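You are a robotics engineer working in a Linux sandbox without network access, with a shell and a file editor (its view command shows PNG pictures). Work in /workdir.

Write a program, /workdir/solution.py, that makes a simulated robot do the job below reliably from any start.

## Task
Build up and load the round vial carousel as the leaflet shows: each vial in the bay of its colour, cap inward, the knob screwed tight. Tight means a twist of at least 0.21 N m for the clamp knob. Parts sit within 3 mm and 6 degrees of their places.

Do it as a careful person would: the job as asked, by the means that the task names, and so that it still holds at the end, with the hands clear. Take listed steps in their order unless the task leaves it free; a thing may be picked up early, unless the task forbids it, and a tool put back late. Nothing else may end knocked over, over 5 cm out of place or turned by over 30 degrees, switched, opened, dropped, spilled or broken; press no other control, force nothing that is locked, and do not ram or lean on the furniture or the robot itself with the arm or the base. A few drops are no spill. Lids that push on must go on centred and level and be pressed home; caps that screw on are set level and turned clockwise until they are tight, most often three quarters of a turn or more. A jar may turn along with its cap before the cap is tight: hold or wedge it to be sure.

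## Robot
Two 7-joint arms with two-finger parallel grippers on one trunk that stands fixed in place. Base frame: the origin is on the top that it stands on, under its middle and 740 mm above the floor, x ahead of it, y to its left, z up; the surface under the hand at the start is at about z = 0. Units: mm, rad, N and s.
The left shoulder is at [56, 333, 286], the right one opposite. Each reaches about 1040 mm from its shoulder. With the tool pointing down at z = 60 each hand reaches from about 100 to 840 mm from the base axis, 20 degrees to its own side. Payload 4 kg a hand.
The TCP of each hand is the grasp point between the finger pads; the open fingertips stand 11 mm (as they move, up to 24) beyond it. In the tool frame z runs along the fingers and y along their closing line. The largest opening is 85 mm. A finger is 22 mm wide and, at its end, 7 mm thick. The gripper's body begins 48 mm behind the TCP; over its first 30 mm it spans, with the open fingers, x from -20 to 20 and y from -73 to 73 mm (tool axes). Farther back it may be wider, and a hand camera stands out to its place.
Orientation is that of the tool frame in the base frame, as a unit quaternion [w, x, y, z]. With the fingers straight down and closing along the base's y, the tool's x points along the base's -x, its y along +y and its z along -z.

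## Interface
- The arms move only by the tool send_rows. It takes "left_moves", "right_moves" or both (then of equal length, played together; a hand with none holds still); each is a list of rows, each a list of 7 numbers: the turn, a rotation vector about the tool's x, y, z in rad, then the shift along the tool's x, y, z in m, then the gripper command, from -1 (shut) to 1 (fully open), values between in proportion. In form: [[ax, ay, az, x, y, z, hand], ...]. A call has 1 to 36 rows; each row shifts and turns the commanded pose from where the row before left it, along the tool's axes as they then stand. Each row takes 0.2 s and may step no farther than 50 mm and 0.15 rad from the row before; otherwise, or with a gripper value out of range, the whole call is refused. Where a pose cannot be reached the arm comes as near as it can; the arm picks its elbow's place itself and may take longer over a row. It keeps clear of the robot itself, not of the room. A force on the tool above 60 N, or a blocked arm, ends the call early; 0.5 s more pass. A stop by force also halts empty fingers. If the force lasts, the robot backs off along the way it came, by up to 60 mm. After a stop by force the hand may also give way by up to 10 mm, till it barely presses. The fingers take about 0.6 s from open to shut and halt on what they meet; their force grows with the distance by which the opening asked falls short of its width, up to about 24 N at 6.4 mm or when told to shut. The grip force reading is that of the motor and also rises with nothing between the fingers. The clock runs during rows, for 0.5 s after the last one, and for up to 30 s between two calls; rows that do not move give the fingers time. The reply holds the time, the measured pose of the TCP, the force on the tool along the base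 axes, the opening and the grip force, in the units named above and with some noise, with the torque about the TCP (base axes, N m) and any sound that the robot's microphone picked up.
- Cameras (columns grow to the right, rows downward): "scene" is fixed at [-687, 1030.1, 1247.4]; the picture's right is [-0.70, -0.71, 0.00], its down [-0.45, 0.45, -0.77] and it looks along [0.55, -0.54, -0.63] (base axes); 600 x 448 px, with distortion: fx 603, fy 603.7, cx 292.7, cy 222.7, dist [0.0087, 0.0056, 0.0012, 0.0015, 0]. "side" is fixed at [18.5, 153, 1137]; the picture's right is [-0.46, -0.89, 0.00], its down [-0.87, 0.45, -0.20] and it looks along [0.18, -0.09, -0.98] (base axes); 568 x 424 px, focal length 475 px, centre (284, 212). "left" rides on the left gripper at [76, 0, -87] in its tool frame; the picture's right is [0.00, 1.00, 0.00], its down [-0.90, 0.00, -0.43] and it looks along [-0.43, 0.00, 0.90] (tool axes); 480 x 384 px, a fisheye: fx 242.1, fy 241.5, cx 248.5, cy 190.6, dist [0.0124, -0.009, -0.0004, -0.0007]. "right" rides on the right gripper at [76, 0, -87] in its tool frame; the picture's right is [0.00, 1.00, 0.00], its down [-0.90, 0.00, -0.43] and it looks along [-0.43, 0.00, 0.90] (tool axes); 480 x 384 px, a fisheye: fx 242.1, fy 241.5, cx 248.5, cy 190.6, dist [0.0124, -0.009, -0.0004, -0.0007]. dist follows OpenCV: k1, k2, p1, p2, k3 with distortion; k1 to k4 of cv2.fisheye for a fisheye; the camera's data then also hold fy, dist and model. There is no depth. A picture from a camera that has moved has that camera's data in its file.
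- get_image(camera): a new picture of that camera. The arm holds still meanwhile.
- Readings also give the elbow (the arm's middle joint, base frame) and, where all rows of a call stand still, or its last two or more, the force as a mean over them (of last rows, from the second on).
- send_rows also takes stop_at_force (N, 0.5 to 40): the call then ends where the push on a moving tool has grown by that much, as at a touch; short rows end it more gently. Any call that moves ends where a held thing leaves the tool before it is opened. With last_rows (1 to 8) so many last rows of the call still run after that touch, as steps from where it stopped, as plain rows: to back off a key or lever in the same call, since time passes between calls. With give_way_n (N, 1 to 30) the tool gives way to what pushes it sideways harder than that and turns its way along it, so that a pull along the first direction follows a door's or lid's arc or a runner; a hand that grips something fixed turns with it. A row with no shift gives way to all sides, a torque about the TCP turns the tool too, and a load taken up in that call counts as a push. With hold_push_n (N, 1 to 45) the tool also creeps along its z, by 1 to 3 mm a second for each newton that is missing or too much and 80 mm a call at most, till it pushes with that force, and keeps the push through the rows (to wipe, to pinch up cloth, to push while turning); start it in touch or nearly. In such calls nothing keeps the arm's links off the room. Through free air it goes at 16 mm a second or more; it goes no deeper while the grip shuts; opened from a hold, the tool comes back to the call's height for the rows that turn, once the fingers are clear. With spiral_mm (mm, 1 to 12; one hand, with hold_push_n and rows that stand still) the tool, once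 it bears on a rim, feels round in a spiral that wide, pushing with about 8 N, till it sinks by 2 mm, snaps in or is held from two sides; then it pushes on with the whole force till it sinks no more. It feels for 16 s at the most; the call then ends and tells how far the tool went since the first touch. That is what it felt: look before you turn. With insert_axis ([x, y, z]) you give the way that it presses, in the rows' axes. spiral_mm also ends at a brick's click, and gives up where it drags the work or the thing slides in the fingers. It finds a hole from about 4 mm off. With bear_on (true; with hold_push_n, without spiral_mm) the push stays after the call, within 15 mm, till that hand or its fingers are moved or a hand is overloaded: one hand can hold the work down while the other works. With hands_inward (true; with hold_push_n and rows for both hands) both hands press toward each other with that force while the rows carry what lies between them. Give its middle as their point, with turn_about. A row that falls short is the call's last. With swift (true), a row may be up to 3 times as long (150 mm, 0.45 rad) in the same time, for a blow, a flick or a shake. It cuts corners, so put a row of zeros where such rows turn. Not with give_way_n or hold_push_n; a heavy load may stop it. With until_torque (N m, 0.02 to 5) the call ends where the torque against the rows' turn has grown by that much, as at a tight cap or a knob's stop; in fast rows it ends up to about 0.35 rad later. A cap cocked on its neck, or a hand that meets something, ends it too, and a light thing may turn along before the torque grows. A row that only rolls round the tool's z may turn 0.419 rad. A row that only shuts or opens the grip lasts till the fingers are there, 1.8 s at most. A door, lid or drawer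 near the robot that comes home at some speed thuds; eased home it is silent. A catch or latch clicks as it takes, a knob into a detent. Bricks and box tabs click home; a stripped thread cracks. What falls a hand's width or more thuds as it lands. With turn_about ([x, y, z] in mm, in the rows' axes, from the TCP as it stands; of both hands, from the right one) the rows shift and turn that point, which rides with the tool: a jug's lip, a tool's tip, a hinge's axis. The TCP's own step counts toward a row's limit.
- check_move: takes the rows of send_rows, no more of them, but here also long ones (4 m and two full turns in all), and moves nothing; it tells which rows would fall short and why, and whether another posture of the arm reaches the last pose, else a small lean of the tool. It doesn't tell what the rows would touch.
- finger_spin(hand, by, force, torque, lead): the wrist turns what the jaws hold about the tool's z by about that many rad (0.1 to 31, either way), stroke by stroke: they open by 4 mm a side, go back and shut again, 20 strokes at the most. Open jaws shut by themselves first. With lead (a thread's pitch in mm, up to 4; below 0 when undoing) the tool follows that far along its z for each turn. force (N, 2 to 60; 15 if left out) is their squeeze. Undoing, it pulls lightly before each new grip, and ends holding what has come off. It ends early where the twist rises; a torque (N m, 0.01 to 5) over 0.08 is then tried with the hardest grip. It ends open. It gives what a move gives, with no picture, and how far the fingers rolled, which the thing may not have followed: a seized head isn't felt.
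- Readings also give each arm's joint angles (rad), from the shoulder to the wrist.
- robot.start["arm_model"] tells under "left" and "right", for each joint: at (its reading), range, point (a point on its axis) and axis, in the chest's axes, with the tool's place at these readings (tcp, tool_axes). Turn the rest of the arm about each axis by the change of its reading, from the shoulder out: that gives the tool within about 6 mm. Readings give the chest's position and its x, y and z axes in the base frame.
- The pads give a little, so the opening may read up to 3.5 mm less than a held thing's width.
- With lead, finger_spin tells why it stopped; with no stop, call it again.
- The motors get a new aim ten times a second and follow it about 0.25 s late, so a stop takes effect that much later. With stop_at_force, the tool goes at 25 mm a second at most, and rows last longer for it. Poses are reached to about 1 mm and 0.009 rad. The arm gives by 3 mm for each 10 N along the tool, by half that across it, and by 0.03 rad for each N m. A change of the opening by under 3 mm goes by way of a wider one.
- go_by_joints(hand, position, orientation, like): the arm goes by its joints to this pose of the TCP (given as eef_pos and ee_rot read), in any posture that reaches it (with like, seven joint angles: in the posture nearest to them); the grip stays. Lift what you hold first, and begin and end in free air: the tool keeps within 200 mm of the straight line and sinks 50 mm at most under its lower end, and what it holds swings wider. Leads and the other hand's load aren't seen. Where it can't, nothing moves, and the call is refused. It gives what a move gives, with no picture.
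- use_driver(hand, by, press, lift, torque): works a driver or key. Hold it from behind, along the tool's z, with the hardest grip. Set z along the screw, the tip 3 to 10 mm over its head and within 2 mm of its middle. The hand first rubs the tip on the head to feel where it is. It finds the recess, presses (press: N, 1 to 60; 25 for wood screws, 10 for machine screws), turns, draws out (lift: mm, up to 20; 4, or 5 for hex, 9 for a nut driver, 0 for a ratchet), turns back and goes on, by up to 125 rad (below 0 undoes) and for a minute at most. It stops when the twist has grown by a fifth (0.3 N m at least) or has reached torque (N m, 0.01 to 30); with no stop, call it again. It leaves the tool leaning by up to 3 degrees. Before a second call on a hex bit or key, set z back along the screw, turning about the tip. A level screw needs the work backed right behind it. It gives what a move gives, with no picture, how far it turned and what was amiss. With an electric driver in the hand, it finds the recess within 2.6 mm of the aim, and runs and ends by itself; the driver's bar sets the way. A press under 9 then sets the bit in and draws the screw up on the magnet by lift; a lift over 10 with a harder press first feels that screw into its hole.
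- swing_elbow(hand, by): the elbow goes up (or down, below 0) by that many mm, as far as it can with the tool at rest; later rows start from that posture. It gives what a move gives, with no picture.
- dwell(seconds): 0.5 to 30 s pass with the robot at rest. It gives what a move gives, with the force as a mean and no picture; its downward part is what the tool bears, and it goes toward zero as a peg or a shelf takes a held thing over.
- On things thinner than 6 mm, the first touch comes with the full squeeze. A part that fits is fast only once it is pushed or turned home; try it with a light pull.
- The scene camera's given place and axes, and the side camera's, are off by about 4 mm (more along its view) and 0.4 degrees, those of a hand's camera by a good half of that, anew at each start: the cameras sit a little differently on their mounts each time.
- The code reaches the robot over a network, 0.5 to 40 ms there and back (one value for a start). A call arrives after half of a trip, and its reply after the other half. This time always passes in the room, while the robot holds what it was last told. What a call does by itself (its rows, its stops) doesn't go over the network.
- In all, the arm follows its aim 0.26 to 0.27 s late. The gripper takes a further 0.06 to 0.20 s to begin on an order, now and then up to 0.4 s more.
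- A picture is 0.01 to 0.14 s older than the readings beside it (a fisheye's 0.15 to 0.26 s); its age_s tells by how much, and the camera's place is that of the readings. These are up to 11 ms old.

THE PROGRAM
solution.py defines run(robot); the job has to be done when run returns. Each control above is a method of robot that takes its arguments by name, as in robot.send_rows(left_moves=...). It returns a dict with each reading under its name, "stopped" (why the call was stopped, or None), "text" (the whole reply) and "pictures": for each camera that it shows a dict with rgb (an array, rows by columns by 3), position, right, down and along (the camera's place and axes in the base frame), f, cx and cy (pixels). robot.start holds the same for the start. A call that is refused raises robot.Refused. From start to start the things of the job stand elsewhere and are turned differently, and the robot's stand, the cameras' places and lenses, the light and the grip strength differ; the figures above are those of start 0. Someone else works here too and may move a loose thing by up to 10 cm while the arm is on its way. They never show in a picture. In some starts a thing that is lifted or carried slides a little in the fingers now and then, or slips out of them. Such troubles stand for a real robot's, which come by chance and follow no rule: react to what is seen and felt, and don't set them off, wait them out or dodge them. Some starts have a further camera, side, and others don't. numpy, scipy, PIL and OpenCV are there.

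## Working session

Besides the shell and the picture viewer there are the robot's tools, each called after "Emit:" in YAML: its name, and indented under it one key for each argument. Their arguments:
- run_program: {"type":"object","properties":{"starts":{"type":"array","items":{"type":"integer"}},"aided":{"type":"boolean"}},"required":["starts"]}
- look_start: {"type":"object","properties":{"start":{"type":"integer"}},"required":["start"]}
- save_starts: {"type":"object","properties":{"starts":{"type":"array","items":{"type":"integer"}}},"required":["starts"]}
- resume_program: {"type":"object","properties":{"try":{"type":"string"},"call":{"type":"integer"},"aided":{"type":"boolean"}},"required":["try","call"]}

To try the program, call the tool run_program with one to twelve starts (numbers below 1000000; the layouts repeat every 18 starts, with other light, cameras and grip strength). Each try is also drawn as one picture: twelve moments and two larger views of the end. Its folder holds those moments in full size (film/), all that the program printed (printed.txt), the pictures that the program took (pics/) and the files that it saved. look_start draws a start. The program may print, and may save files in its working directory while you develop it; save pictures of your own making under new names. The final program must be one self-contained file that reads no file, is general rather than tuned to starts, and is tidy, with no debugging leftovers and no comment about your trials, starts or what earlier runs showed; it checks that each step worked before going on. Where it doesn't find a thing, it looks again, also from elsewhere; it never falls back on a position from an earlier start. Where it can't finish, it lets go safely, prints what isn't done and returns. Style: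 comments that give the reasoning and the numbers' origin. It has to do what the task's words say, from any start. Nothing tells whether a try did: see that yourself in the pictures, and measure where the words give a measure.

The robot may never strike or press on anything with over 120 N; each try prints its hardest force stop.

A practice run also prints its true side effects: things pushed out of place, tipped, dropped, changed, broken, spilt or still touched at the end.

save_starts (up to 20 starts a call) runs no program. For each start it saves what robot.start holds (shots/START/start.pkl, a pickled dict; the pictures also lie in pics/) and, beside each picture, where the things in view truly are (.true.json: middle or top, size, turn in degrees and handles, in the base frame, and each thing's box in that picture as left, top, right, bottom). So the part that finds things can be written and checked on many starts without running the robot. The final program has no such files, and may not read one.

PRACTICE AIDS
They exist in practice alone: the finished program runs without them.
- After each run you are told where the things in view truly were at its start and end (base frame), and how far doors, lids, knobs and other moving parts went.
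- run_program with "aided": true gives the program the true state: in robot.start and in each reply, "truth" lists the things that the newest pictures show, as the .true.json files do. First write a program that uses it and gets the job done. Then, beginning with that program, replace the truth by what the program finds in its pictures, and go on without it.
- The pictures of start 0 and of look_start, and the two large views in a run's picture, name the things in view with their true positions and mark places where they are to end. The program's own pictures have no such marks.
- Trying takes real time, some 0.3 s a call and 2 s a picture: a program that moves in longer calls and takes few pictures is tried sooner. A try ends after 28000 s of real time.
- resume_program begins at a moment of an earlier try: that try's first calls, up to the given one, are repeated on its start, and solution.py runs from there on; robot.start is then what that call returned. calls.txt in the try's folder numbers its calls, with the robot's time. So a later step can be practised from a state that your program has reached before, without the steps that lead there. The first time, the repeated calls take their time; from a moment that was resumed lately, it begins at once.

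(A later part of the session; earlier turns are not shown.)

View /workdir/tmp/sides0.png

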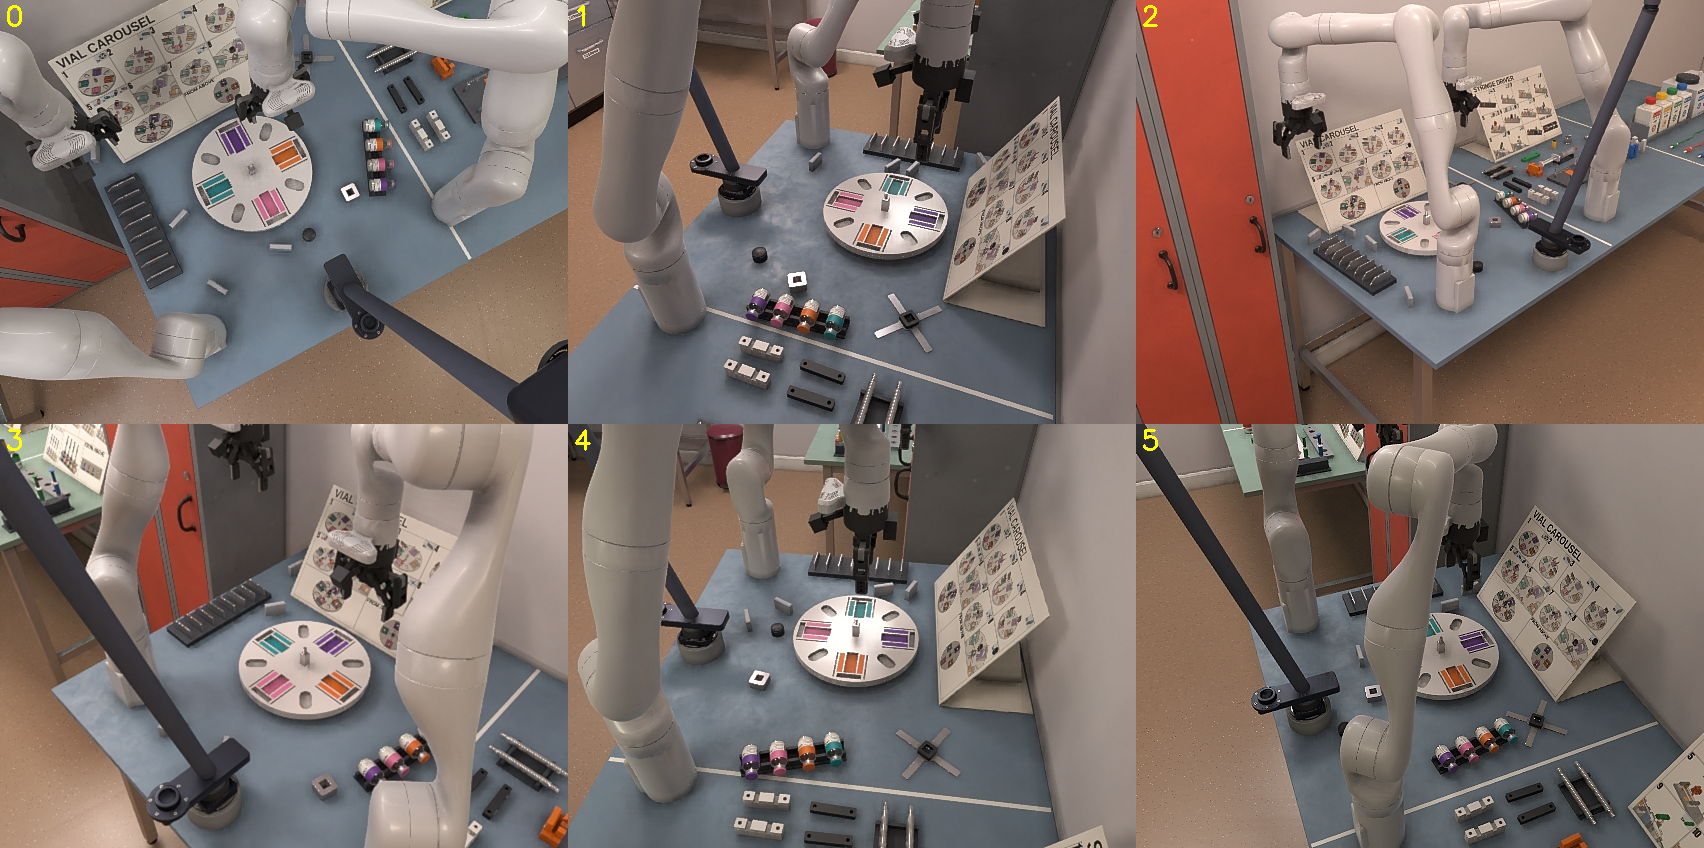

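View /workdir/tmp/sides1.png

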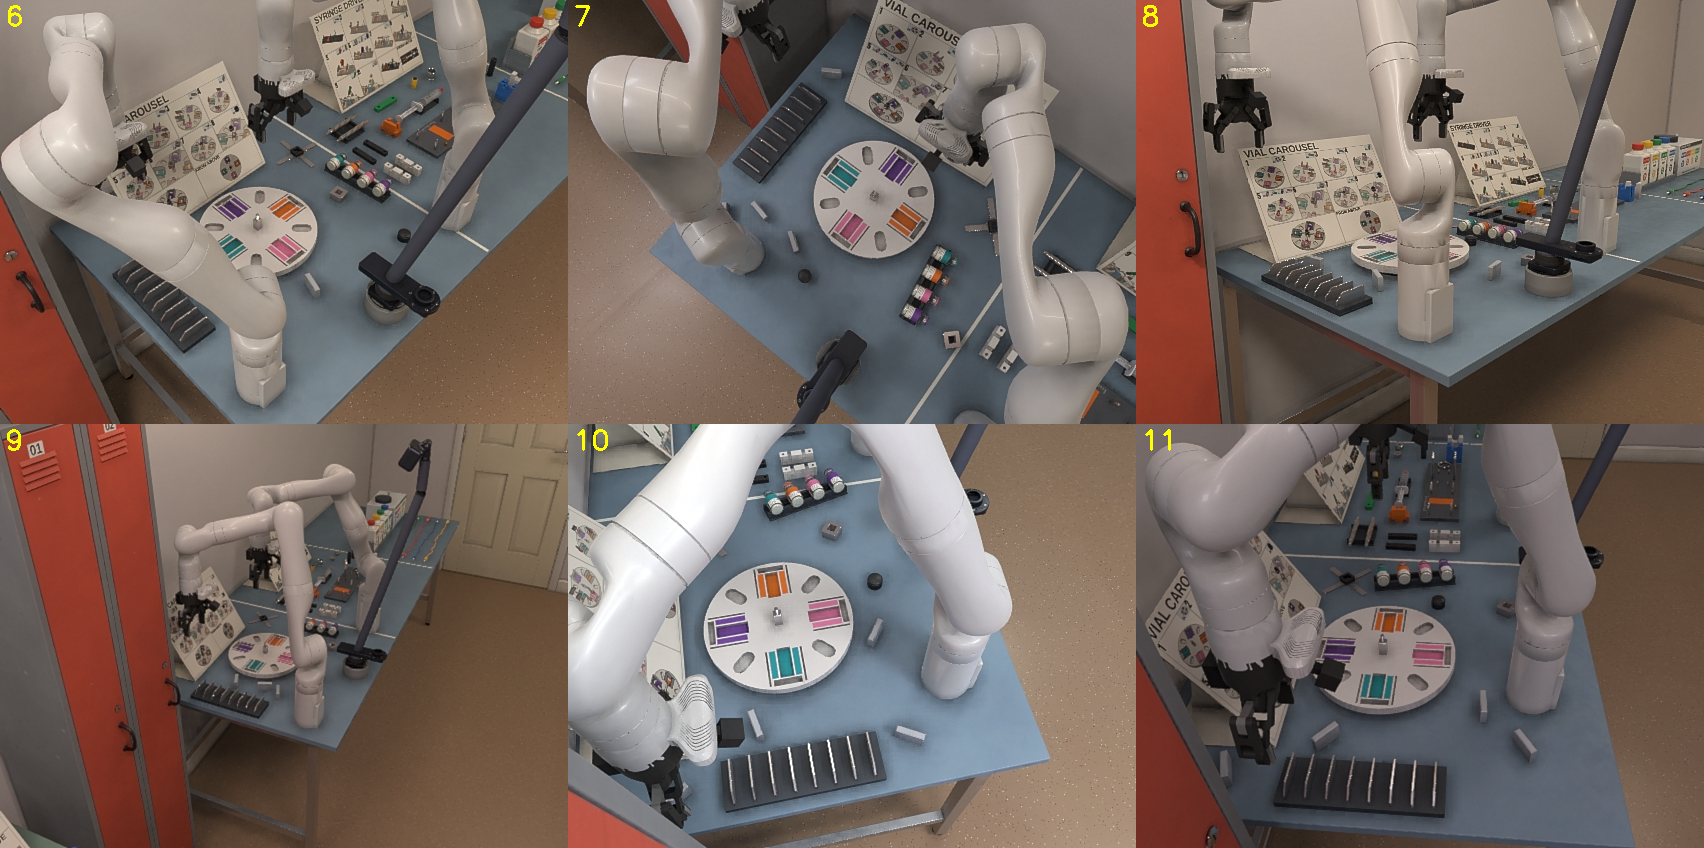

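View /workdir/tmp/sides2.png

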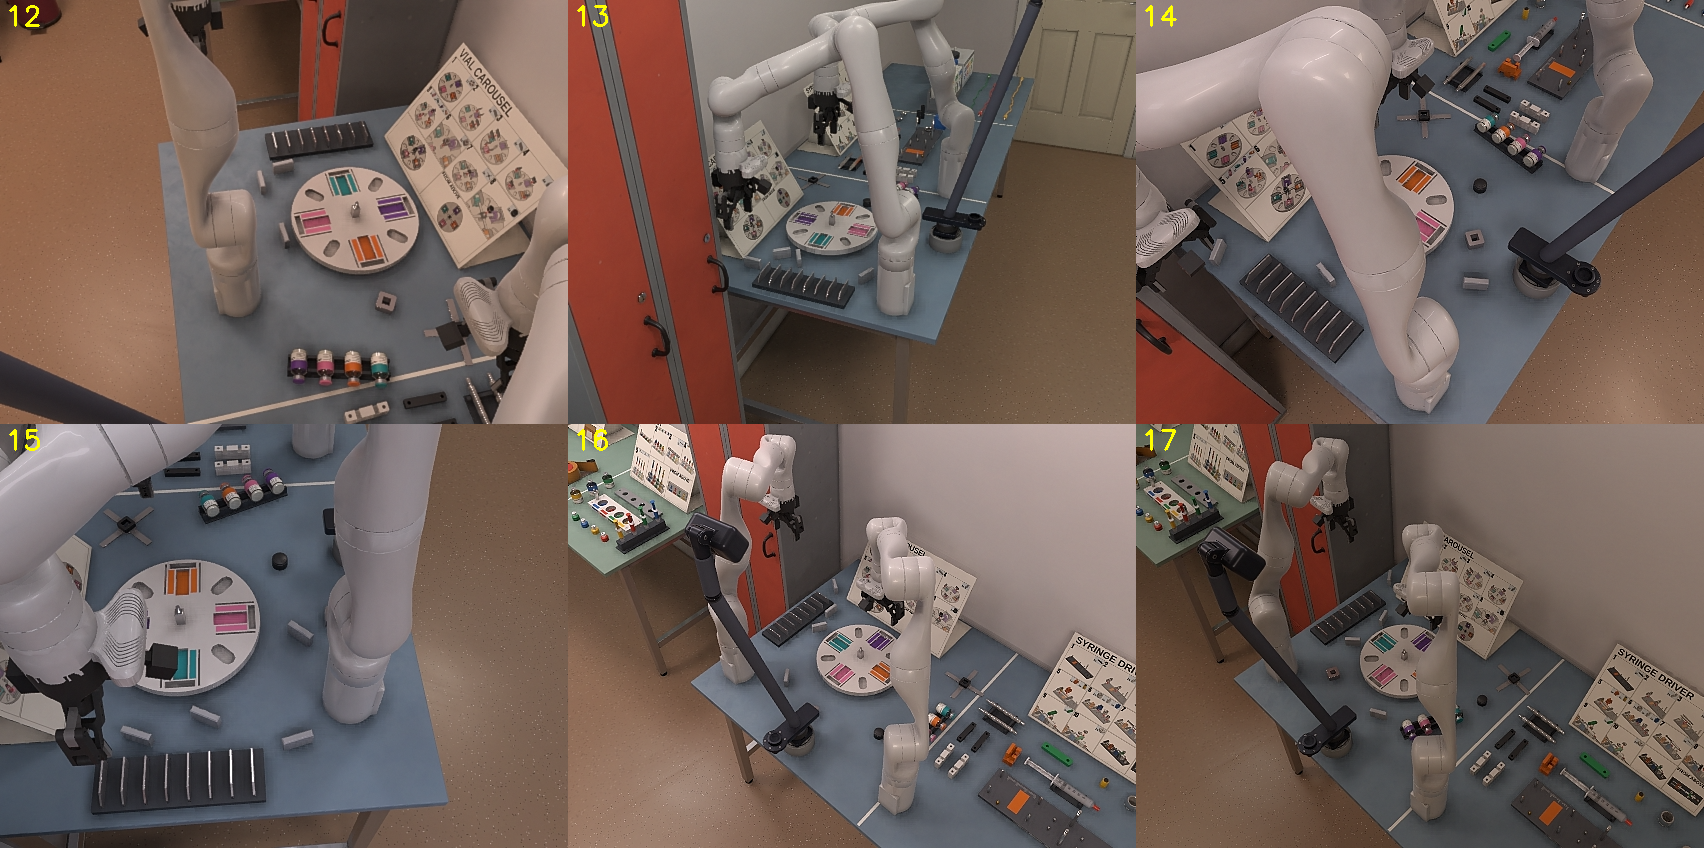

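```bash
cd /workdir; cat > truth.py <<'E'
import json,glob,numpy as np
def things(s):
    out={}
    for f in glob.glob(f'shots/{s}/pics/*.true.json'):
        for t in json.load(open(f))['things']:
            out[(t['name'],tuple(t['centre']))]=t
    return list(out.values())
if __name__=='__main__':
  for s in range(18):
    T=things(s)
    fins=sorted([t for t in T if t['name']=='bay fin'],key=lambda t:t['centre'][0])
    print(s,'fins',len(fins),fins[0]['centre'][:2],fins[-1]['centre'][:2],fins[0]['yaw'],'| stops',[(int(t['centre'][0]),int(t['centre'][1]),int(t['yaw'])) for t in T if t['name']=='end stop'])
    print('    ',[(t['name'][:4],int(t['centre'][0]),int(t['centre'][1]),int(t['yaw'])) for t in T if 'vial' in t['name']], set(t['name'] for t in T if 'vial' not in t['name'] and t['name'] not in('bay fin','end stop')))
E
python3 truth.py
```

```text
0 fins 8 [232.0, 361.0] [470.0, 358.0] -91.0 | stops [(159, 86, 151), (330, 270, 22), (583, 383, 68), (144, 258, 120)]
     [('oran', 272, -244, 156), ('purp', 179, -202, -24), ('teal', 318, -264, 156), ('pink', 225, -222, -24)] set()
1 fins 8 [233.0, 356.0] [471.0, 356.0] -90.0 | stops [(114, 207, -8), (319, 252, -26), (542, 356, 28), (373, 255, -16)]
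     [('oran', 302, -273, -176), ('purp', 200, -279, 4), ('teal', 352, -269, -176), ('pink', 250, -276, 4)] set()
2 fins 8 [233.0, 437.0] [471.0, 447.0] -88.0 | stops [(544, 451, -161), (398, 345, 84), (133, 422, -117), (495, 355, -82)]
     [('oran', 271, -145, 161), ('purp', 174, -111, -19), ('teal', 318, -162, 161), ('pink', 221, -128, -19)] set()
3 fins 8 [233.0, 406.0] [471.0, 406.0] -90.0 | stops [(83, 63, -48), (44, 198, 113), (617, 399, -92), (452, 311, -119)]
     [('oran', 337, -190, 170), ('purp', 237, -172, -10), ('teal', 386, -199, 170), ('pink', 286, -181, -10)] set()
4 fins 8 [207.0, 358.0] [445.0, 354.0] -91.0 | stops [(83, 95, -157), (402, 259, -70), (157, 158, 62), (475, 265, 156)]
     [('oran', 300, -262, -162), ('purp', 203, -293, 18), ('teal', 348, -247, -162), ('pink', 250, -278, 18)] set()
5 fins 8 [205.0, 345.0] [443.0, 337.0] -92.0 | stops [(162, 134, -6), (564, 325, 42), (451, 232, -91), (534, 277, -89)]
     [('oran', 341, -221, -172), ('purp', 240, -235, 8), ('teal', 391, -215, -172), ('pink', 289, -228, 8)] set()
6 fins 8 [235.0, 355.0] [473.0, 350.0] -91.0 | stops [(266, 251, 32), (345, 252, 142), (146, 87, -108), (463, 249, -51)]
     [('oran', 335, -267, -176), ('purp', 233, -274, 4), ('teal', 385, -264, -176), ('pink', 283, -271, 4)] set()
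7 fins 8 [233.0, 456.0] [471.0, 456.0] -90.0 | stops [(161, 363, 168), (152, 251, 146), (105, 426, 126), (555, 451, 30)]
     [('oran', 290, -63, -172), ('purp', 189, -78, 8), ('teal', 339, -56, -172), ('pink', 238, -71, 8)] set()
8 fins 8 [233.0, 356.0] [471.0, 356.0] -90.0 | stops [(125, 23, 14), (273, 246, 62), (140, 216, 78), (462, 274, -82)]
     [('oran', 333, -205, -180), ('purp', 231, -206, 1), ('teal', 383, -205, -180), ('pink', 281, -206, 1)] set()
9 fins 8 [233.0, 356.0] [471.0, 356.0] -90.0 | stops [(208, 255, 24), (115, 109, -50), (268, 241, -69), (377, 259, -157)]
     [('oran', 273, -220, -179), ('purp', 171, -221, 1), ('teal', 323, -219, -179), ('pink', 221, -221, 1)] set()
10 fins 8 [233.0, 456.0] [471.0, 456.0] -90.0 | stops [(171, 218, 144), (158, 434, 60), (421, 362, -167), (566, 461, 123)]
     [('oran', 274, -171, -165), ('purp', 176, -197, 15), ('teal', 323, -158, -165), ('pink', 224, -184, 15)] set()
11 fins 8 [232.0, 552.0] [470.0, 552.0] -90.0 | stops [(429, 465, -41), (152, 376, 2), (81, 459, -149), (583, 542, -159)]
     [('oran', 340, -13, -168), ('purp', 240, -35, 12), ('teal', 389, -3, -168), ('pink', 289, -24, 12)] set()
12 fins 8 [220.0, 737.0] [458.0, 727.0] -92.0 | stops [(84, 757, 42), (184, 451, -177), (163, 615, 180), (226, 654, 95)]
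     [('oran', 245, 124, 165), ('purp', 146, 150, -15), ('teal', 293, 111, 165), ('pink', 195, 137, -15)] set()
13 fins 8 [196.0, 355.0] [434.0, 359.0] -89.0 | stops [(165, 259, -25), (438, 246, 127), (379, 251, 31), (495, 319, -90)]
     [('oran', 274, -274, 161), ('purp', 177, -241, -19), ('teal', 321, -291, 161), ('pink', 224, -257, -19)] set()
14 fins 8 [233.0, 356.0] [471.0, 356.0] -90.0 | stops [(211, 249, 100), (91, 98, 123), (353, 275, -102), (577, 380, -151)]
     [('oran', 267, -281, 171), ('purp', 166, -266, -8), ('teal', 316, -288, 171), ('pink', 215, -273, -8)] set()
15 fins 8 [233.0, 456.0] [471.0, 456.0] -90.0 | stops [(157, 404, 104), (134, 197, -132), (309, 352, -117), (423, 378, 68)]
     [('oran', 255, -154, -158), ('purp', 160, -192, 22), ('teal', 302, -135, -158), ('pink', 207, -173, 22)] set()
16 fins 8 [233.0, 356.0] [471.0, 356.0] -90.0 | stops [(136, 189, 129), (551, 366, 144), (366, 266, 60), (450, 290, -91)]
     [('oran', 317, -271, -180), ('purp', 215, -272, 0), ('teal', 367, -271, -180), ('pink', 265, -272, 0)] set()
17 fins 8 [238.0, 351.0] [476.0, 342.0] -92.0 | stops [(153, -24, -153), (289, 245, -137), (433, 248, -67), (586, 375, 130)]
     [('oran', 270, -177, 157), ('purp', 176, -137, -23), ('teal', 316, -196, 157), ('pink', 222, -156, -23)] set()
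```

```bash
cd /workdir; mkdir -p src; cat > src/base.py <<'E'
import math
import numpy as np
import cv2
from scipy.spatial.transform import Rotation as Rot

def quat_to_R(q):
    return Rot.from_quat([q[1], q[2], q[3], q[0]]).as_matrix()

def R_to_quat(R):
    q = Rot.from_matrix(R).as_quat()
    return [float(q[3]), float(q[0]), float(q[1]), float(q[2])]

def rz(a):
    c, s = math.cos(a), math.sin(a)
    return np.array([[c, -s, 0], [s, c, 0], [0, 0, 1.0]])

def ry(a):
    c, s = math.cos(a), math.sin(a)
    return np.array([[c, 0, s], [0, 1.0, 0], [-s, 0, c]])

def rx(a):
    c, s = math.cos(a), math.sin(a)
    return np.array([[1.0, 0, 0], [0, c, -s], [0, s, c]])

DOWN = np.diag([-1.0, 1.0, -1.0])

class Cam:
    def __init__(self, pic):
        self.rgb = pic.get('rgb')
        self.pos = np.array(pic['position'], float)
        self.R = np.array([pic['right'], pic['down'], pic['along']], float)
        self.fx = pic['f']; self.fy = pic.get('fy', pic['f'])
        self.cx = pic['cx']; self.cy = pic['cy']
        self.model = pic.get('model', 'pinhole')
        self.dist = np.array(pic.get('dist', [0, 0, 0, 0, 0]), float)

    def project(self, P):
        c = (np.asarray(P, float) - self.pos) @ self.R.T
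        x, y, z = c[..., 0], c[..., 1], c[..., 2]
        k = self.dist
        if self.model == 'fisheye':
            r = np.hypot(x, y) + 1e-9
            t = np.arctan2(r, z); t2 = t * t
            s = t * (1 + t2 * (k[0] + t2 * (k[1] + t2 * (k[2] + t2 * k[3])))) / r
            u, v = x * s, y * s
        else:
            z = np.maximum(z, 1e-3)
            a, b = x / z, y / z; r2 = a * a + b * b
            s = 1 + r2 * (k[0] + r2 * (k[1] + r2 * k[4]))
            u = a * s + 2 * k[2] * a * b + k[3] * (r2 + 2 * a * a)
            v = b * s + k[2] * (r2 + 2 * b * b) + 2 * k[3] * a * b
        return np.stack([self.cx + self.fx * u, self.cy + self.fy * v], -1)

    def ray(self, uv):
        uv = np.asarray(uv, float)
        a = (uv[..., 0] - self.cx) / self.fx; b = (uv[..., 1] - self.cy) / self.fy
        k = self.dist
        if self.model == 'fisheye':
            td = np.hypot(a, b) + 1e-12; t = td.copy()
            for _ in range(8):
                t2 = t * t
                t = td / (1 + t2 * (k[0] + t2 * (k[1] + t2 * (k[2] + t2 * k[3]))))
            d = np.stack([a / td * np.sin(t), b / td * np.sin(t), np.cos(t)], -1)
        else:
            x, y = a.copy(), b.copy()
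            for _ in range(6):
                r2 = x * x + y * y
                s = 1 + r2 * (k[0] + r2 * (k[1] + r2 * k[4]))
                x, y = (a - 2 * k[2] * x * y - k[3] * (r2 + 2 * x * x)) / s, (b - k[2] * (r2 + 2 * y * y) - 2 * k[3] * x * y) / s
            d = np.stack([x, y, np.ones_like(x)], -1)
            d /= np.linalg.norm(d, axis=-1, keepdims=True)
        return d @ self.R

    def on_plane(self, uv, z):
        d = self.ray(uv)
        return self.pos + d * ((z - self.pos[2]) / d[..., 2])[..., None]

def triangulate(cams, uvs):
    A = np.zeros((3, 3)); b = np.zeros(3)
    for c, uv in zip(cams, uvs):
        d = c.ray(np.array(uv, float)); M = np.eye(3) - np.outer(d, d)
        A += M; b += M @ c.pos
    return np.linalg.solve(A, b)
E
cat > dev.py <<'E'
import sys,pickle,json,glob,os
sys.path.insert(0,'/workdir/src')
from base import *
def start(s): return pickle.load(open(f'/workdir/shots/{s}/start.pkl','rb'))
def load(png):
    d=json.load(open(png[:-4]+'.json')); d['rgb']=cv2.imread(png)[:,:,::-1].copy(); return Cam(d)
def save(name,rgb,z=1):
    if z!=1: rgb=cv2.resize(rgb,None,fx=z,fy=z,interpolation=cv2.INTER_CUBIC)
    cv2.imwrite('/workdir/tmp/'+name+'.png',np.ascontiguousarray(rgb[:,:,::-1]) if rgb.ndim==3 else rgb)
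def ortho(c,cx,cy,z,w,h,res,yaw=0):
    # picture up = +x, picture left = +y
    u,v=np.meshgrid((np.arange(int(w/res))-w/res/2)*res,(np.arange(int(h/res))-h/res/2)*res)
    P=np.stack([-v,-u,0*u],-1)@rz(yaw).T+np.array([cx,cy,z])
    uv=c.project(P).astype(np.float32)
    return cv2.remap(c.rgb,uv[...,0],uv[...,1],cv2.INTER_CUBIC)
E
python3 -c "
from dev import *
d=start(0); C={k:Cam(v) for k,v in d['pictures'].items()}
print(C['side'].on_plane(np.array([372/3,488/3]),0), C['right'].on_plane(np.array([[622/3,692/3],[1250/3,650/3]]),0))
print(triangulate([C['side'],C['scene']],[(143/3,185/3),(104,160)]))
print(triangulate([C['side'],C['right']],[(755/3,505/3),(930/3,382/3)]))
save('o',np.hstack([ortho(C[k],330,70,0,900,700,1.0) for k in ['side','right']]))
"

```

```text
[525.9507089  339.51849814   0.        ] [[ 5.56599141e+02 -8.91384777e+01  0.00000000e+00]
 [ 5.35750462e+02  3.42721498e+02  5.68434189e-14]]
[711.94489108 370.66441924 264.34735359]
[356.06388377  67.91541837  42.08553405]
```

View /workdir/tmp/o.png

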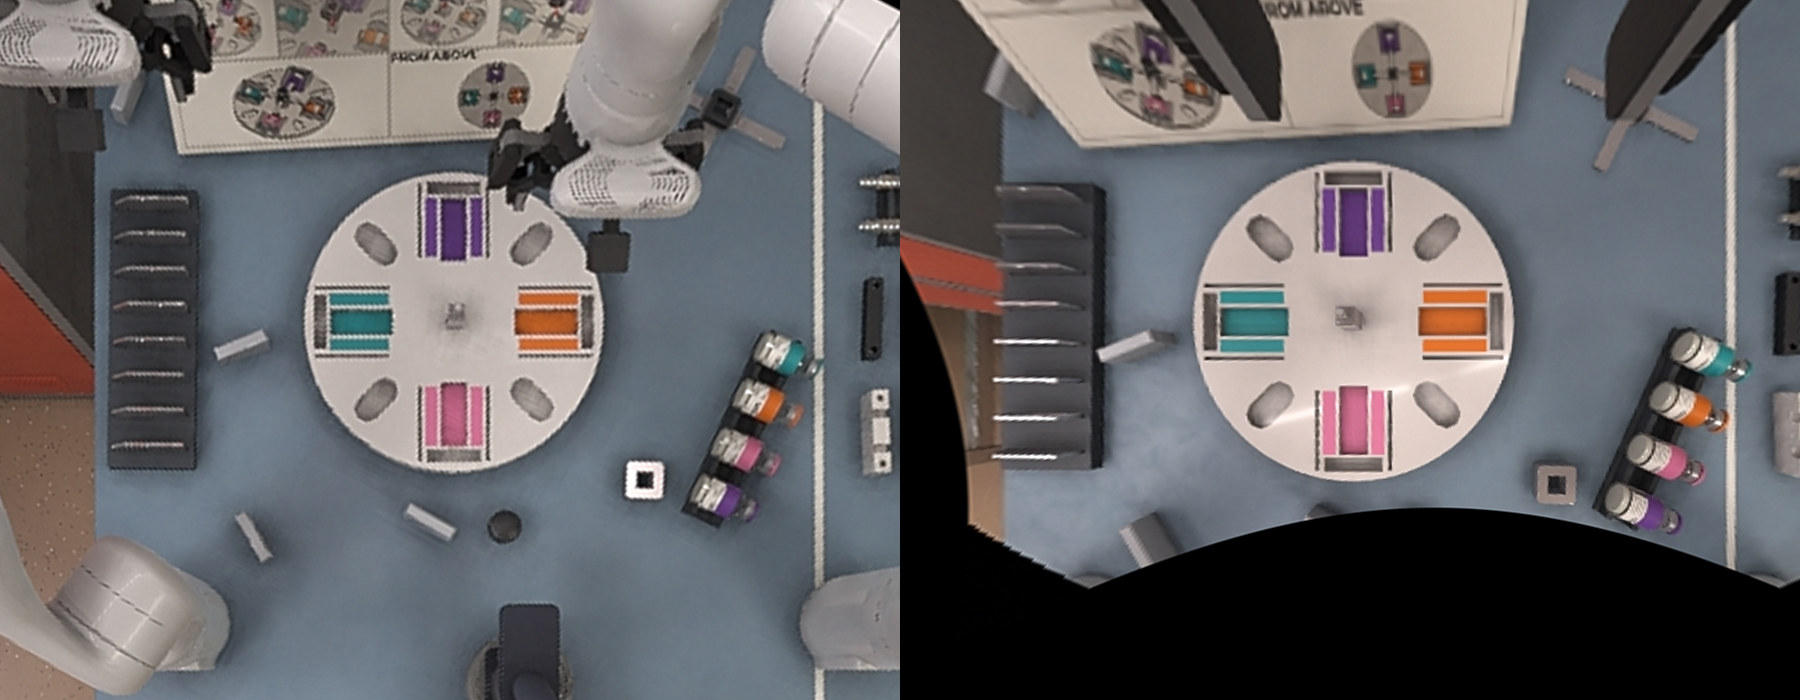

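View /workdir/tmp/scene0.png

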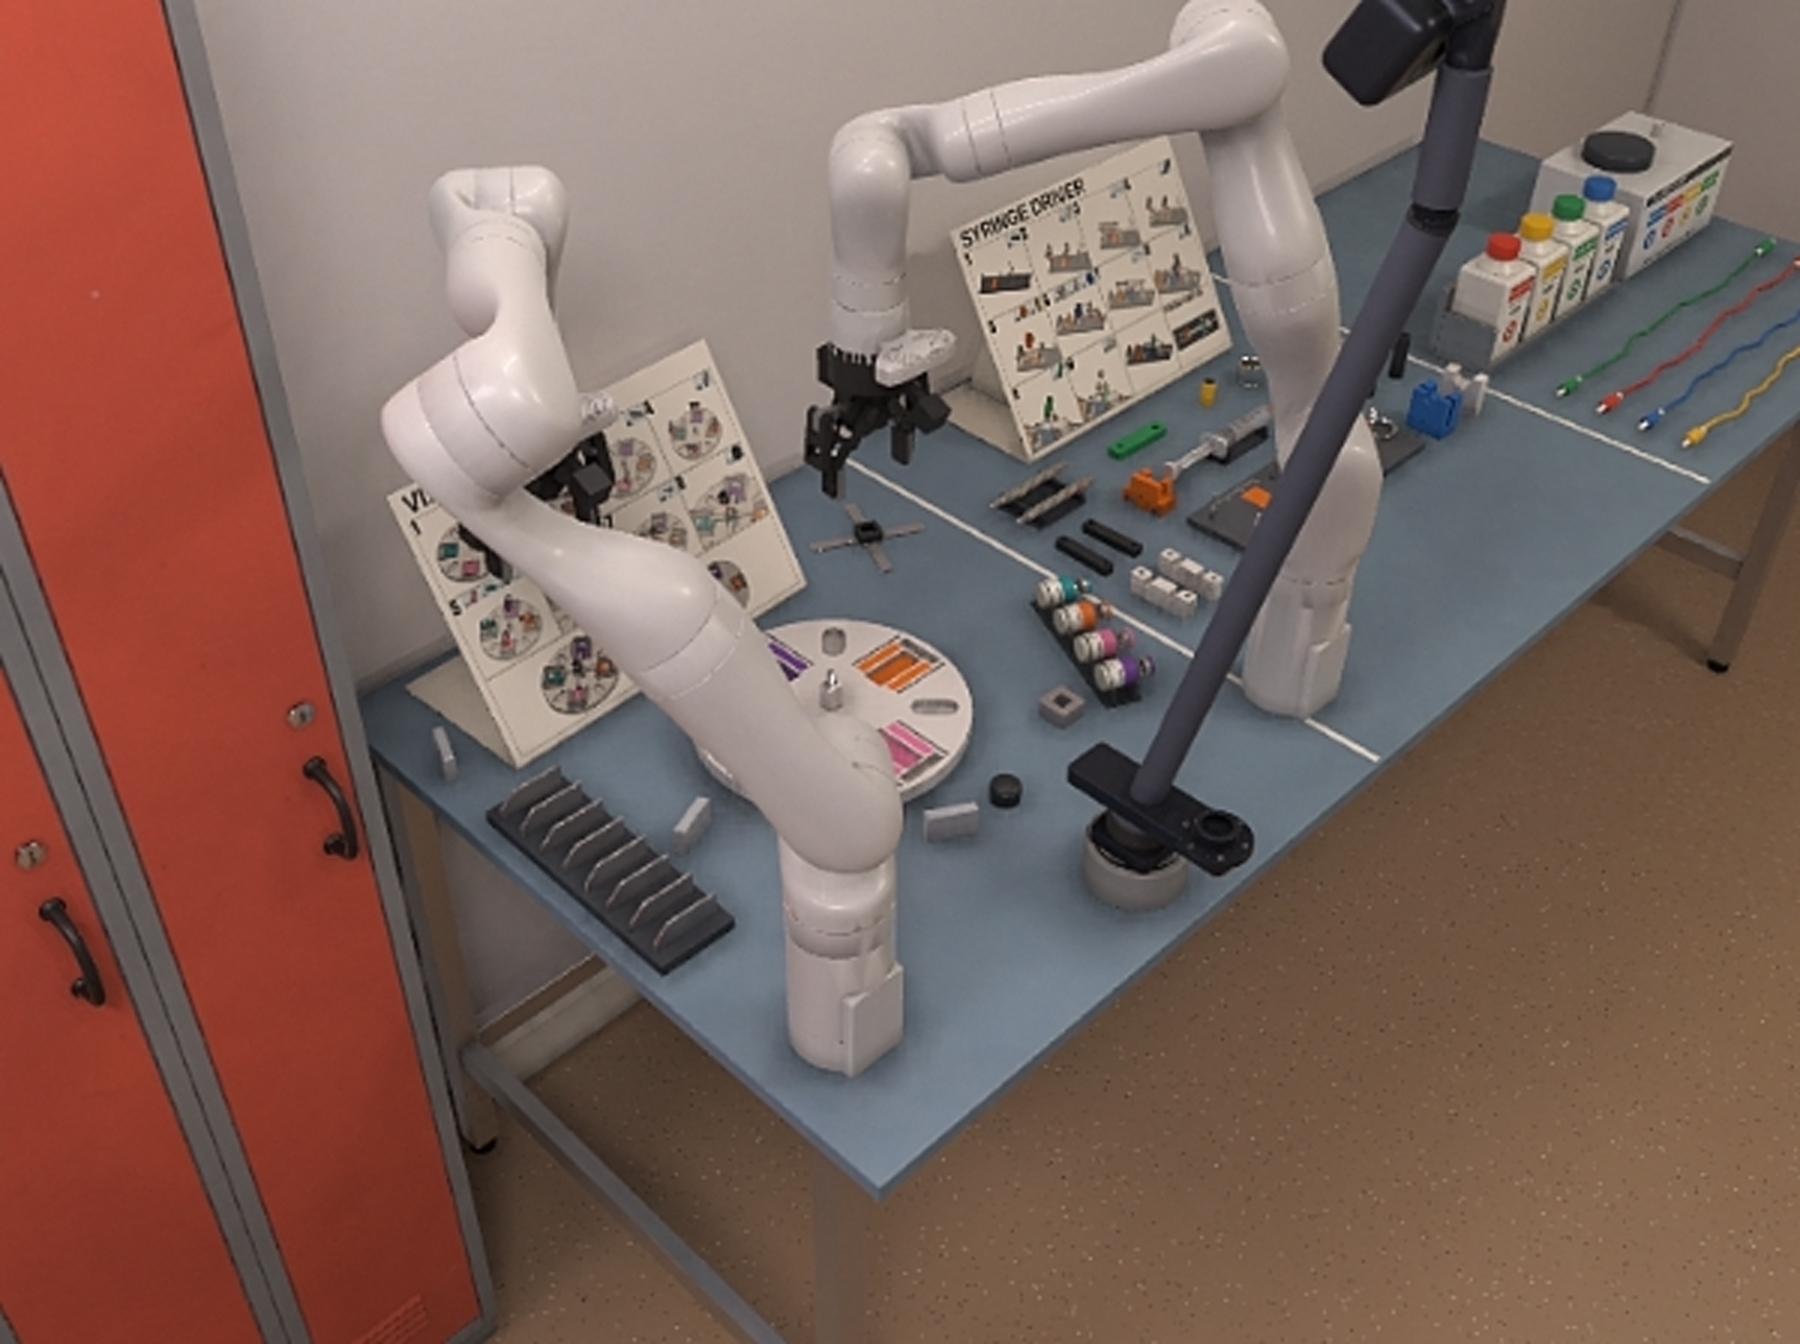

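```bash
cd /workdir; cat > src/probe_lib.py <<'E'
class Bot:
    def __init__(self, robot):
        self.r = robot; self.s = dict(robot.start); self.grip = {'left': 1.0, 'right': 1.0}
    def take(self, rep):
        self.s.update(rep); return rep
    def pose(self, h):
        return np.array(self.s[h + '_eef_pos'], float), quat_to_R(self.s[h + '_ee_rot'])
    def rows(self, h, p0, R0, p1, R1, step=45.0, turn=0.14, grip=None):
        g = self.grip[h] if grip is None else grip
        rv = Rot.from_matrix(R0.T @ R1).as_rotvec()
        n = max(1, math.ceil(np.linalg.norm(p1 - p0) / step), math.ceil(np.linalg.norm(rv) / turn))
        out = []
        for i in range(n):
            Ri = R0 @ Rot.from_rotvec(rv * i / n).as_matrix()
            out.append([*map(float, rv / n), *map(float, Ri.T @ (p1 - p0) / n / 1000), float(g)])
        return out
    def go(self, h, p, R=None, step=45.0, grip=None, **kw):
        p0, R0 = self.pose(h); R = R0 if R is None else R; p = np.array(p, float)
        if grip is not None: self.grip[h] = grip
        rows = self.rows(h, p0, R0, p, R, step)
        for i in range(0, len(rows), 36):
            rep = self.take(self.r.send_rows(**{h + '_moves': rows[i:i + 36]}, **kw))
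            if rep['stopped']: print('STOPPED', rep['stopped']); break
        p1, R1 = self.pose(h)
        print(h, 'go', np.round(p, 1), 'err', np.round(p1 - p, 1), np.round(Rot.from_matrix(R1 @ R.T).as_rotvec(), 3), 'F', rep[h + '_ft_force'], 'w', rep[h + '_width'], 't', rep['time'], list(rep.get('pictures', {})))
        return rep
    def look(self, h):
        rep = self.take(self.r.get_image(camera=h))
        return Cam(rep['pictures'][h])
CAM_AT = np.array([76.0, 0, -87.0])
E
cat > src/p1.py <<'E'
def run(robot):
    b = Bot(robot)
    print([m for m in dir(robot) if not m.startswith('_')])
    BL = np.array([530, 342, 0.]); BR = np.array([556, -89, 0.]); up = np.array([182, 11, 264.]); 
    n = np.cross(BR - BL, up); n /= np.linalg.norm(n)
    if n[2] < 0: n = -n
    print(n)
    b.go('left', [330, 420, 380])
    R = ry(-0.40) @ DOWN
    first = True
    for v in (0.80, 0.52, 0.22):
        for u in ((0.85, 0.62, 0.38, 0.15) if v != 0.52 else (0.15, 0.38, 0.62, 0.85)):
            c = BL + (BR - BL) * u + up * v + n * 160 + up / np.linalg.norm(up) * 25
            rep = b.go('right', c - R @ CAM_AT, R)
            if first: print(rep['text']); first = False
            b.look('right')
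    b.go('right', [400, 60, 250], DOWN)
    for p in ([400, 60, 130], [300, 60, 110], [400, -40, 110], [620, -200, 120], [540, -200, 100], [290, -200, 110], [360, -230, 110], [260, -110, 90], [220, 20, 90], [220, 90, 100]):
        b.go('right', p, DOWN); b.look('right')
    b.go('right', [350, -100, 250], DOWN)
    for p in ([400, 350, 130], [330, 290, 110], [480, 300, 110]):
        b.go('left', p, DOWN); b.look('left')
    b.go('left', [400, 350, 250], DOWN)
E
cat src/base.py src/probe_lib.py src/p1.py > solution.py
```

```text
(no output)
```

Emit:
run_program:
  starts: [0]
  aided: true

```text
start 0: the program ran to its end; ended at 45 s after 54 calls; force stops 0; side effects: none; picture: runs/002_start0/film.png
truly, at the start (base frame, mm): bay fin middle [232.0, 361.0, 22.0], turned -91.0 degrees; bay fin middle [266.0, 360.0, 22.0], turned -91.0 degrees; bay fin middle [300.0, 360.0, 22.0], turned -91.0 degrees; bay fin middle [334.0, 360.0, 22.0], turned -91.0 degrees; bay fin middle [368.0, 359.0, 22.0], turned -91.0 degrees; bay fin middle [402.0, 359.0, 22.0], turned -91.0 degrees; bay fin middle [436.0, 358.0, 22.0], turned -91.0 degrees; bay fin middle [470.0, 358.0, 22.0], turned -91.0 degrees; end stop middle [159.0, 86.0, 17.0], turned 151.0 degrees; end stop middle [330.0, 270.0, 17.0], turned 22.0 degrees; end stop middle [583.0, 383.0, 17.0], turned 68.0 degrees; end stop middle [144.0, 258.0, 17.0], turned 120.0 degrees; orange cap vial middle [272.0, -244.0, 27.0], turned 156.0 degrees; purple cap vial middle [179.0, -202.0, 27.0], turned -24.0 degrees; teal cap vial middle [318.0, -264.0, 27.0], turned 156.0 degrees; pink cap vial middle [225.0, -222.0, 27.0], turned -24.0 degrees
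truly, at the end (base frame, mm): bay fin middle [232.0, 361.0, 22.0], turned -91.0 degrees; bay fin middle [266.0, 360.0, 22.0], turned -91.0 degrees; bay fin middle [300.0, 360.0, 22.0], turned -91.0 degrees; bay fin middle [334.0, 360.0, 22.0], turned -91.0 degrees; bay fin middle [368.0, 359.0, 22.0], turned -91.0 degrees; bay fin middle [402.0, 359.0, 22.0], turned -91.0 degrees; bay fin middle [436.0, 358.0, 22.0], turned -91.0 degrees; bay fin middle [470.0, 358.0, 22.0], turned -91.0 degrees; end stop middle [159.0, 86.0, 17.0], turned 151.0 degrees; end stop middle [330.0, 270.0, 17.0], turned 22.0 degrees; end stop middle [583.0, 383.0, 17.0], turned 68.0 degrees; end stop middle [144.0, 258.0, 17.0], turned 120.0 degrees; orange cap vial middle [272.0, -244.0, 27.0], turned 156.0 degrees; purple cap vial middle [179.0, -202.0, 27.0], turned -24.0 degrees; teal cap vial middle [318.0, -264.0, 27.0], turned 156.0 degrees; pink cap vial middle [225.0, -222.0, 27.0], turned -24.0 degrees
0.003] F [0.1, -0.5, 0.4] w 85.2 t 9.5 []
right go [621.2 176.9 198.2] err [-1.8  0.1  0.4] [ 0.    -0.003  0.   ] F [-0.6, 0.2, -0.9] w 85.2 t 11.1 []
right go [627.4  73.4 198.2] err [-1.6 -0.5 -2.5] [0.006 0.003 0.001] F [-0.3, -0.1, -0.2] w 85.2 t 12.4 []
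right go [633.4 -25.7 198.2] err [ 1.2 -0.1 -0.9] [ 0.002 -0.001  0.   ] F [-0.7, 0.3, 0.4] w 85.2 t 13.6 []
right go [578.8 -29.  119. ] err [ 1.5  0.7 -0.4] [-0.005  0.003 -0.003] F [0.3, 0.1, 0.8] w 85.2 t 14.9 []
right go [572.8  70.1 119. ] err [-0.5  3.9  2.4] [ 0.003 -0.001 -0.004] F [0.2, 0.3, -0.2] w 85.2 t 16.9 []
right go [566.6 173.6 119. ] err [ 0.6 -3.6  1.6] [-0.007 -0.001  0.005] F [0.4, 1.0, 0.0] w 85.2 t 18.1 []
right go [560.6 272.7 119. ] err [-0.6 -0.1  1.6] [ 0.004 -0.003 -0.001] F [0.1, 0.1, -1.0] w 85.2 t 19.4 []
right go [400.  60. 250.] err [-2.   2.  -4.8] [0.002 0.    0.004] F [0.4, -0.8, -0.8] w 85.2 t 22.2 []
right go [400.  60. 130.] err [-0.5 -1.7  1.6] [ 0.     0.006 -0.006] F [-0.2, -0.5, 0.6] w 85.2 t 24.1 []
right go [300.  60. 110.] err [ 2.1 -3.4  1.9] [ 0.    -0.008  0.006] F [-1.1, -0.8, 0.2] w 85.2 t 25.3 []
right go [400. -40. 110.] err [-2.8  2.7 -0.7] [ 0.004  0.008 -0.004] F [-0.1, 0.2, 0.1] w 85.2 t 26.6 []
right go [ 620. -200.  120.] err [6.8 2.6 2.3] [-0.004  0.002 -0.002] F [-0.1, -1.4, 0.1] w 85.2 t 28.5 []
right go [ 540. -200.  100.] err [-2.5 -0.9 -1.8] [ 0.002 -0.004 -0.002] F [0.2, 0.0, 0.1] w 85.2 t 30.2 []
right go [ 290. -200.  110.] err [-4.1 -6.   3.8] [-0.006 -0.004  0.008] F [-0.3, -1.2, 0.0] w 85.2 t 32.0 []
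right go [ 360. -230.  110.] err [-0.3  1.1 -1.7] [ 0.002  0.004 -0.002] F [-0.8, -0.5, -0.2] w 85.2 t 33.7 []
right go [ 260. -110.   90.] err [ 0.6  2.  -0.3] [-0.004 -0.006 -0.004] F [0.3, -0.5, -0.8] w 85.2 t 35.0 []
right go [220.  20.  90.] err [-0.6 -1.1 -0.5] [0.002 0.    0.004] F [0.5, 0.3, -0.2] w 85.2 t 36.2 []
right go [220.  90. 100.] err [-1.  2.  0.] [ 0.     0.004 -0.004] F [0.0, -0.7, 0.0] w 85.2 t 37.2 []
right go [ 350. -100.  250.] err [ 3.2 -3.6  2. ] [0.008 0.    0.006] F [0.2, -0.6, 0.3] w 85.2 t 39.3 []
left go [400. 350. 130.] err [ 0.5 -1.2 -1.1] [0.    0.002 0.002] F [0.7, -1.5, -0.6] w 85.2 t 41.2 []
left go [330. 290. 110.] err [ 0.5 -1.1 -1.5] [ 0.004 -0.004  0.002] F [-0.2, 0.9, 0.9] w 85.2 t 42.4 []
left go [480. 300. 110.] err [ 0.2 -2.3 -2.5] [-0.006  0.006 -0.008] F [0.9, 0.7, 0.3] w 85.2 t 43.7 []
left go [400. 350. 250.] err [0.5 0.2 2.3] [ 0.002 -0.008  0.002] F [-0.1, -0.2, 0.1] w 85.2 t 45.0 []
```

```bash
cd /workdir; head -40 runs/002_start0/printed.txt; ls runs/002_start0 runs/002_start0/pics; head -8 runs/002_start0/calls.txt; python3 -c "
from dev import *
fs=sorted(glob.glob('runs/002_start0/pics/*_right.png'))
print(fs)
"
```

```text
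['Refused', 'start']
[-0.82133618 -0.04954696  0.56828864]
left go [330. 420. 380.] err [-1.9  2.6  2.3] [-0.004 -0.004 -0.   ] F [1.2, 0.7, -0.1] w 85.2 t 1.4 []
right go [684.3 -22.6 272.2] err [2.9 0.5 1.1] [0.004 0.008 0.001] F [0.3, 0.1, 1.1] w 85.2 t 3.3 []
time: 3.3
left_eef_pos: [327.3, 423.1, 382.0]
left_ee_rot: [0.001, -0.001, 1.0, 0.0]
left_ft_force: [-0.4, 0.8, 0.9]
left_wrist_torque: [-0.01, -0.03, -0.01]
left_width: 85.2
left_grip_force: 0.1
left_joint angles: [-1.564, 0.585, -2.009, 1.665, 0.531, 1.724, 2.71]
left_elbow: [48.1, 556.8, 640.3]
right_eef_pos: [687.2, -22.1, 273.3]
right_ee_rot: [0.195, 0.0, 0.981, 0.002]
right_ft_force: [0.3, 0.1, 1.1]
right_wrist_torque: [0.09, -0.03, 0.0]
right_width: 85.2
right_grip_force: 0.6
right_joint angles: [0.557, 0.735, 0.037, 0.96, 0.188, 1.112, 2.553]
right_elbow: [300.6, -183.8, 596.0]
right joints allow a turn about the tool's z of: [6.109, -0.698]
chest position: [0.1, 0.0, 285.8]
chest axes: [[1.0, 0.0, 0.0], [0.0, 1.0, 0.0], [0.0, 0.0, 1.0]]
right go [678.4  76.5 272.2] err [-2.   1.7 -1.9] [-0.002 -0.005  0.002] F [0.1, -0.3, 0.1] w 85.2 t 4.4 []
right go [672.1 179.9 272.2] err [  1.6 -32.9  -4.3] [-0.    -0.005  0.002] F [0.4, 0.3, -0.3] w 85.2 t 6.5 []
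right go [666.1 279.1 272.2] err [   6.9 -129.2   -4.8] [ 0.004 -0.009  0.003] F [-0.5, -0.1, -0.3] w 85.2 t 7.9 []
right go [615.2 276.  198.2] err [  49.7 -110.5   61.1] [ 0.004 -0.015  0.003] F [0.1, -0.5, 0.4] w 85.2 t 9.5 []
right go [621.2 176.9 198.2] err [-1.8  0.1  0.4] [ 0.    -0.003  0.   ] F [-0.6, 0.2, -0.9] w 85.2 t 11.1 []
right go [627.4  73.4 198.2] err [-1.6 -0.5 -2.5] [0.006 0.003 0.001] F [-0.3, -0.1, -0.2] w 85.2 t 12.4 []
right go [633.4 -25.7 198.2] err [ 1.2 -0.1 -0.9] [ 0.002 -0.001  0.   ] F [-0.7, 0.3, 0.4] w 85.2 t 13.6 []
right go [578.8 -29.  119. ] err [ 1.5  0.7 -0.4] [-0.005  0.003 -0.003] F [0.3, 0.1, 0.8] w 85.2 t 14.9 []
right go [572.8  70.1 119. ] err [-0.5  3.9  2.4] [ 0.003 -0.001 -0.004] F [0.2, 0.3, -0.2] w 85.2 t 16.9 []
right go [566.6 173.6 119. ] err [ 0.6 -3.6  1.6] [-0.007 -0.001  0.005] F [0.4, 1.0, 0.0] w 85.2 t 18.1 []
right go [560.6 272.7 119. ] err [-0.6 -0.1  1.6] [ 0.004 -0.003 -0.001] F [0.1, 0.1, -1.0] w 85.2 t 19.4 []
right go [400.  60. 250.] err [-2.   2.  -4.8] [0.002 0.    0.004] F [0.4, -0.8, -0.8] w 85.2 t 22.2 []
right go [400.  60. 130.] err [-0.5 -1.7  1.6] [ 0.     0.006 -0.006] F [-0.2, -0.5, 0.6] w 85.2 t 24.1 []
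right go [300.  60. 110.] err [ 2.1 -3.4  1.9] [ 0.    -0.008  0.006] F [-1.1, -0.8, 0.2] w 85.2 t 25.3 []
right go [400. -40. 110.] err [-2.8  2.7 -0.7] [ 0.004  0.008 -0.004] F [-0.1, 0.2, 0.1] w 85.2 t 26.6 []
right go [ 620. -200.  120.] err [6.8 2.6 2.3] [-0.004  0.002 -0.002] F [-0.1, -1.4, 0.1] w 85.2 t 28.5 []
runs/002_start0:
calls.txt
film
film.png
pics
printed.txt
solution.py

runs/002_start0/pics:
000_left.json
000_left.png
000_right.json
000_right.png
000_scene.json
000_scene.png
000_side.json
000_side.png
003_right.json
003_right.png
005_right.json
005_right.png
008_right.json
008_right.png
010_right.json
010_right.png
012_right.json
012_right.png
014_right.json
014_right.png
017_right.json
017_right.png
019_right.json
019_right.png
021_right.json
021_right.png
023_right.json
023_right.png
026_right.json
026_right.png
028_right.json
028_right.png
032_right.json
032_right.png
034_right.json
034_right.png
036_right.json
036_right.png
038_right.json
038_right.png
041_right.json
041_right.png
043_right.json
043_right.png
045_right.json
045_right.png
047_right.json
047_right.png
050_right.json
050_right.png
052_right.json
052_right.png
056_left.json
056_left.png
058_left.json
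058_left.png
060_left.json
060_left.png
1 1.4 s send_rows
2 3.3 s send_rows
3 3.3 s get_image
4 4.4 s send_rows
5 4.4 s get_image
6 6.5 s send_rows
7 6.5 s get_image
8 7.9 s send_rows
['runs/002_start0/pics/000_right.png', 'runs/002_start0/pics/003_right.png', 'runs/002_start0/pics/005_right.png', 'runs/002_start0/pics/008_right.png', 'runs/002_start0/pics/010_right.png', 'runs/002_start0/pics/012_right.png', 'runs/002_start0/pics/014_right.png', 'runs/002_start0/pics/017_right.png', 'runs/002_start0/pics/019_right.png', 'runs/002_start0/pics/021_right.png', 'runs/002_start0/pics/023_right.png', 'runs/002_start0/pics/026_right.png', 'runs/002_start0/pics/028_right.png', 'runs/002_start0/pics/032_right.png', 'runs/002_start0/pics/034_right.png', 'runs/002_start0/pics/036_right.png', 'runs/002_start0/pics/038_right.png', 'runs/002_start0/pics/041_right.png', 'runs/002_start0/pics/043_right.png', 'runs/002_start0/pics/045_right.png', 'runs/002_start0/pics/047_right.png', 'runs/002_start0/pics/050_right.png', 'runs/002_start0/pics/052_right.png']
```

```bash
cd /workdir; python3 -c "
from dev import *
BL = np.array([530, 342, 0.]); BR = np.array([556, -89, 0.]); up = np.array([182, 11, 264.])
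def rect(n,u0,u1,v0,v1,res=0.3):
    c=load(f'runs/002_start0/pics/{n:03d}_right.png')
    U,V=np.meshgrid(np.arange(u0*432,u1*432,res)/432,np.arange(v1*320,v0*320,-res)/320)
    P=BL+U[...,None]*(BR-BL)+V[...,None]*up
    uv=c.project(P).astype(np.float32)
    return cv2.remap(c.rgb,uv[...,0],uv[...,1],cv2.INTER_LANCZOS4)
save('l1',np.hstack([rect(10,-0.02,0.26,0.55,1.0,0.28),rect(10,0.24,0.52,0.55,1.0,0.28),rect(5,0.48,0.76,0.55,1.0,0.28),rect(3,0.74,1.02,0.55,1.0,0.28)]))
save('l2',np.hstack([rect(28,-0.02,0.26,0.25,0.7,0.28),rect(14,0.24,0.52,0.25,0.7,0.28),rect(17,0.48,0.76,0.25,0.7,0.28),rect(19,0.74,1.02,0.25,0.7,0.28)]))
save('l3',np.hstack([rect(28,0.05,0.45,0.0,0.36,0.2),rect(21,0.55,0.95,0.0,0.36,0.2)]))
"
```

```text
(no output)
```

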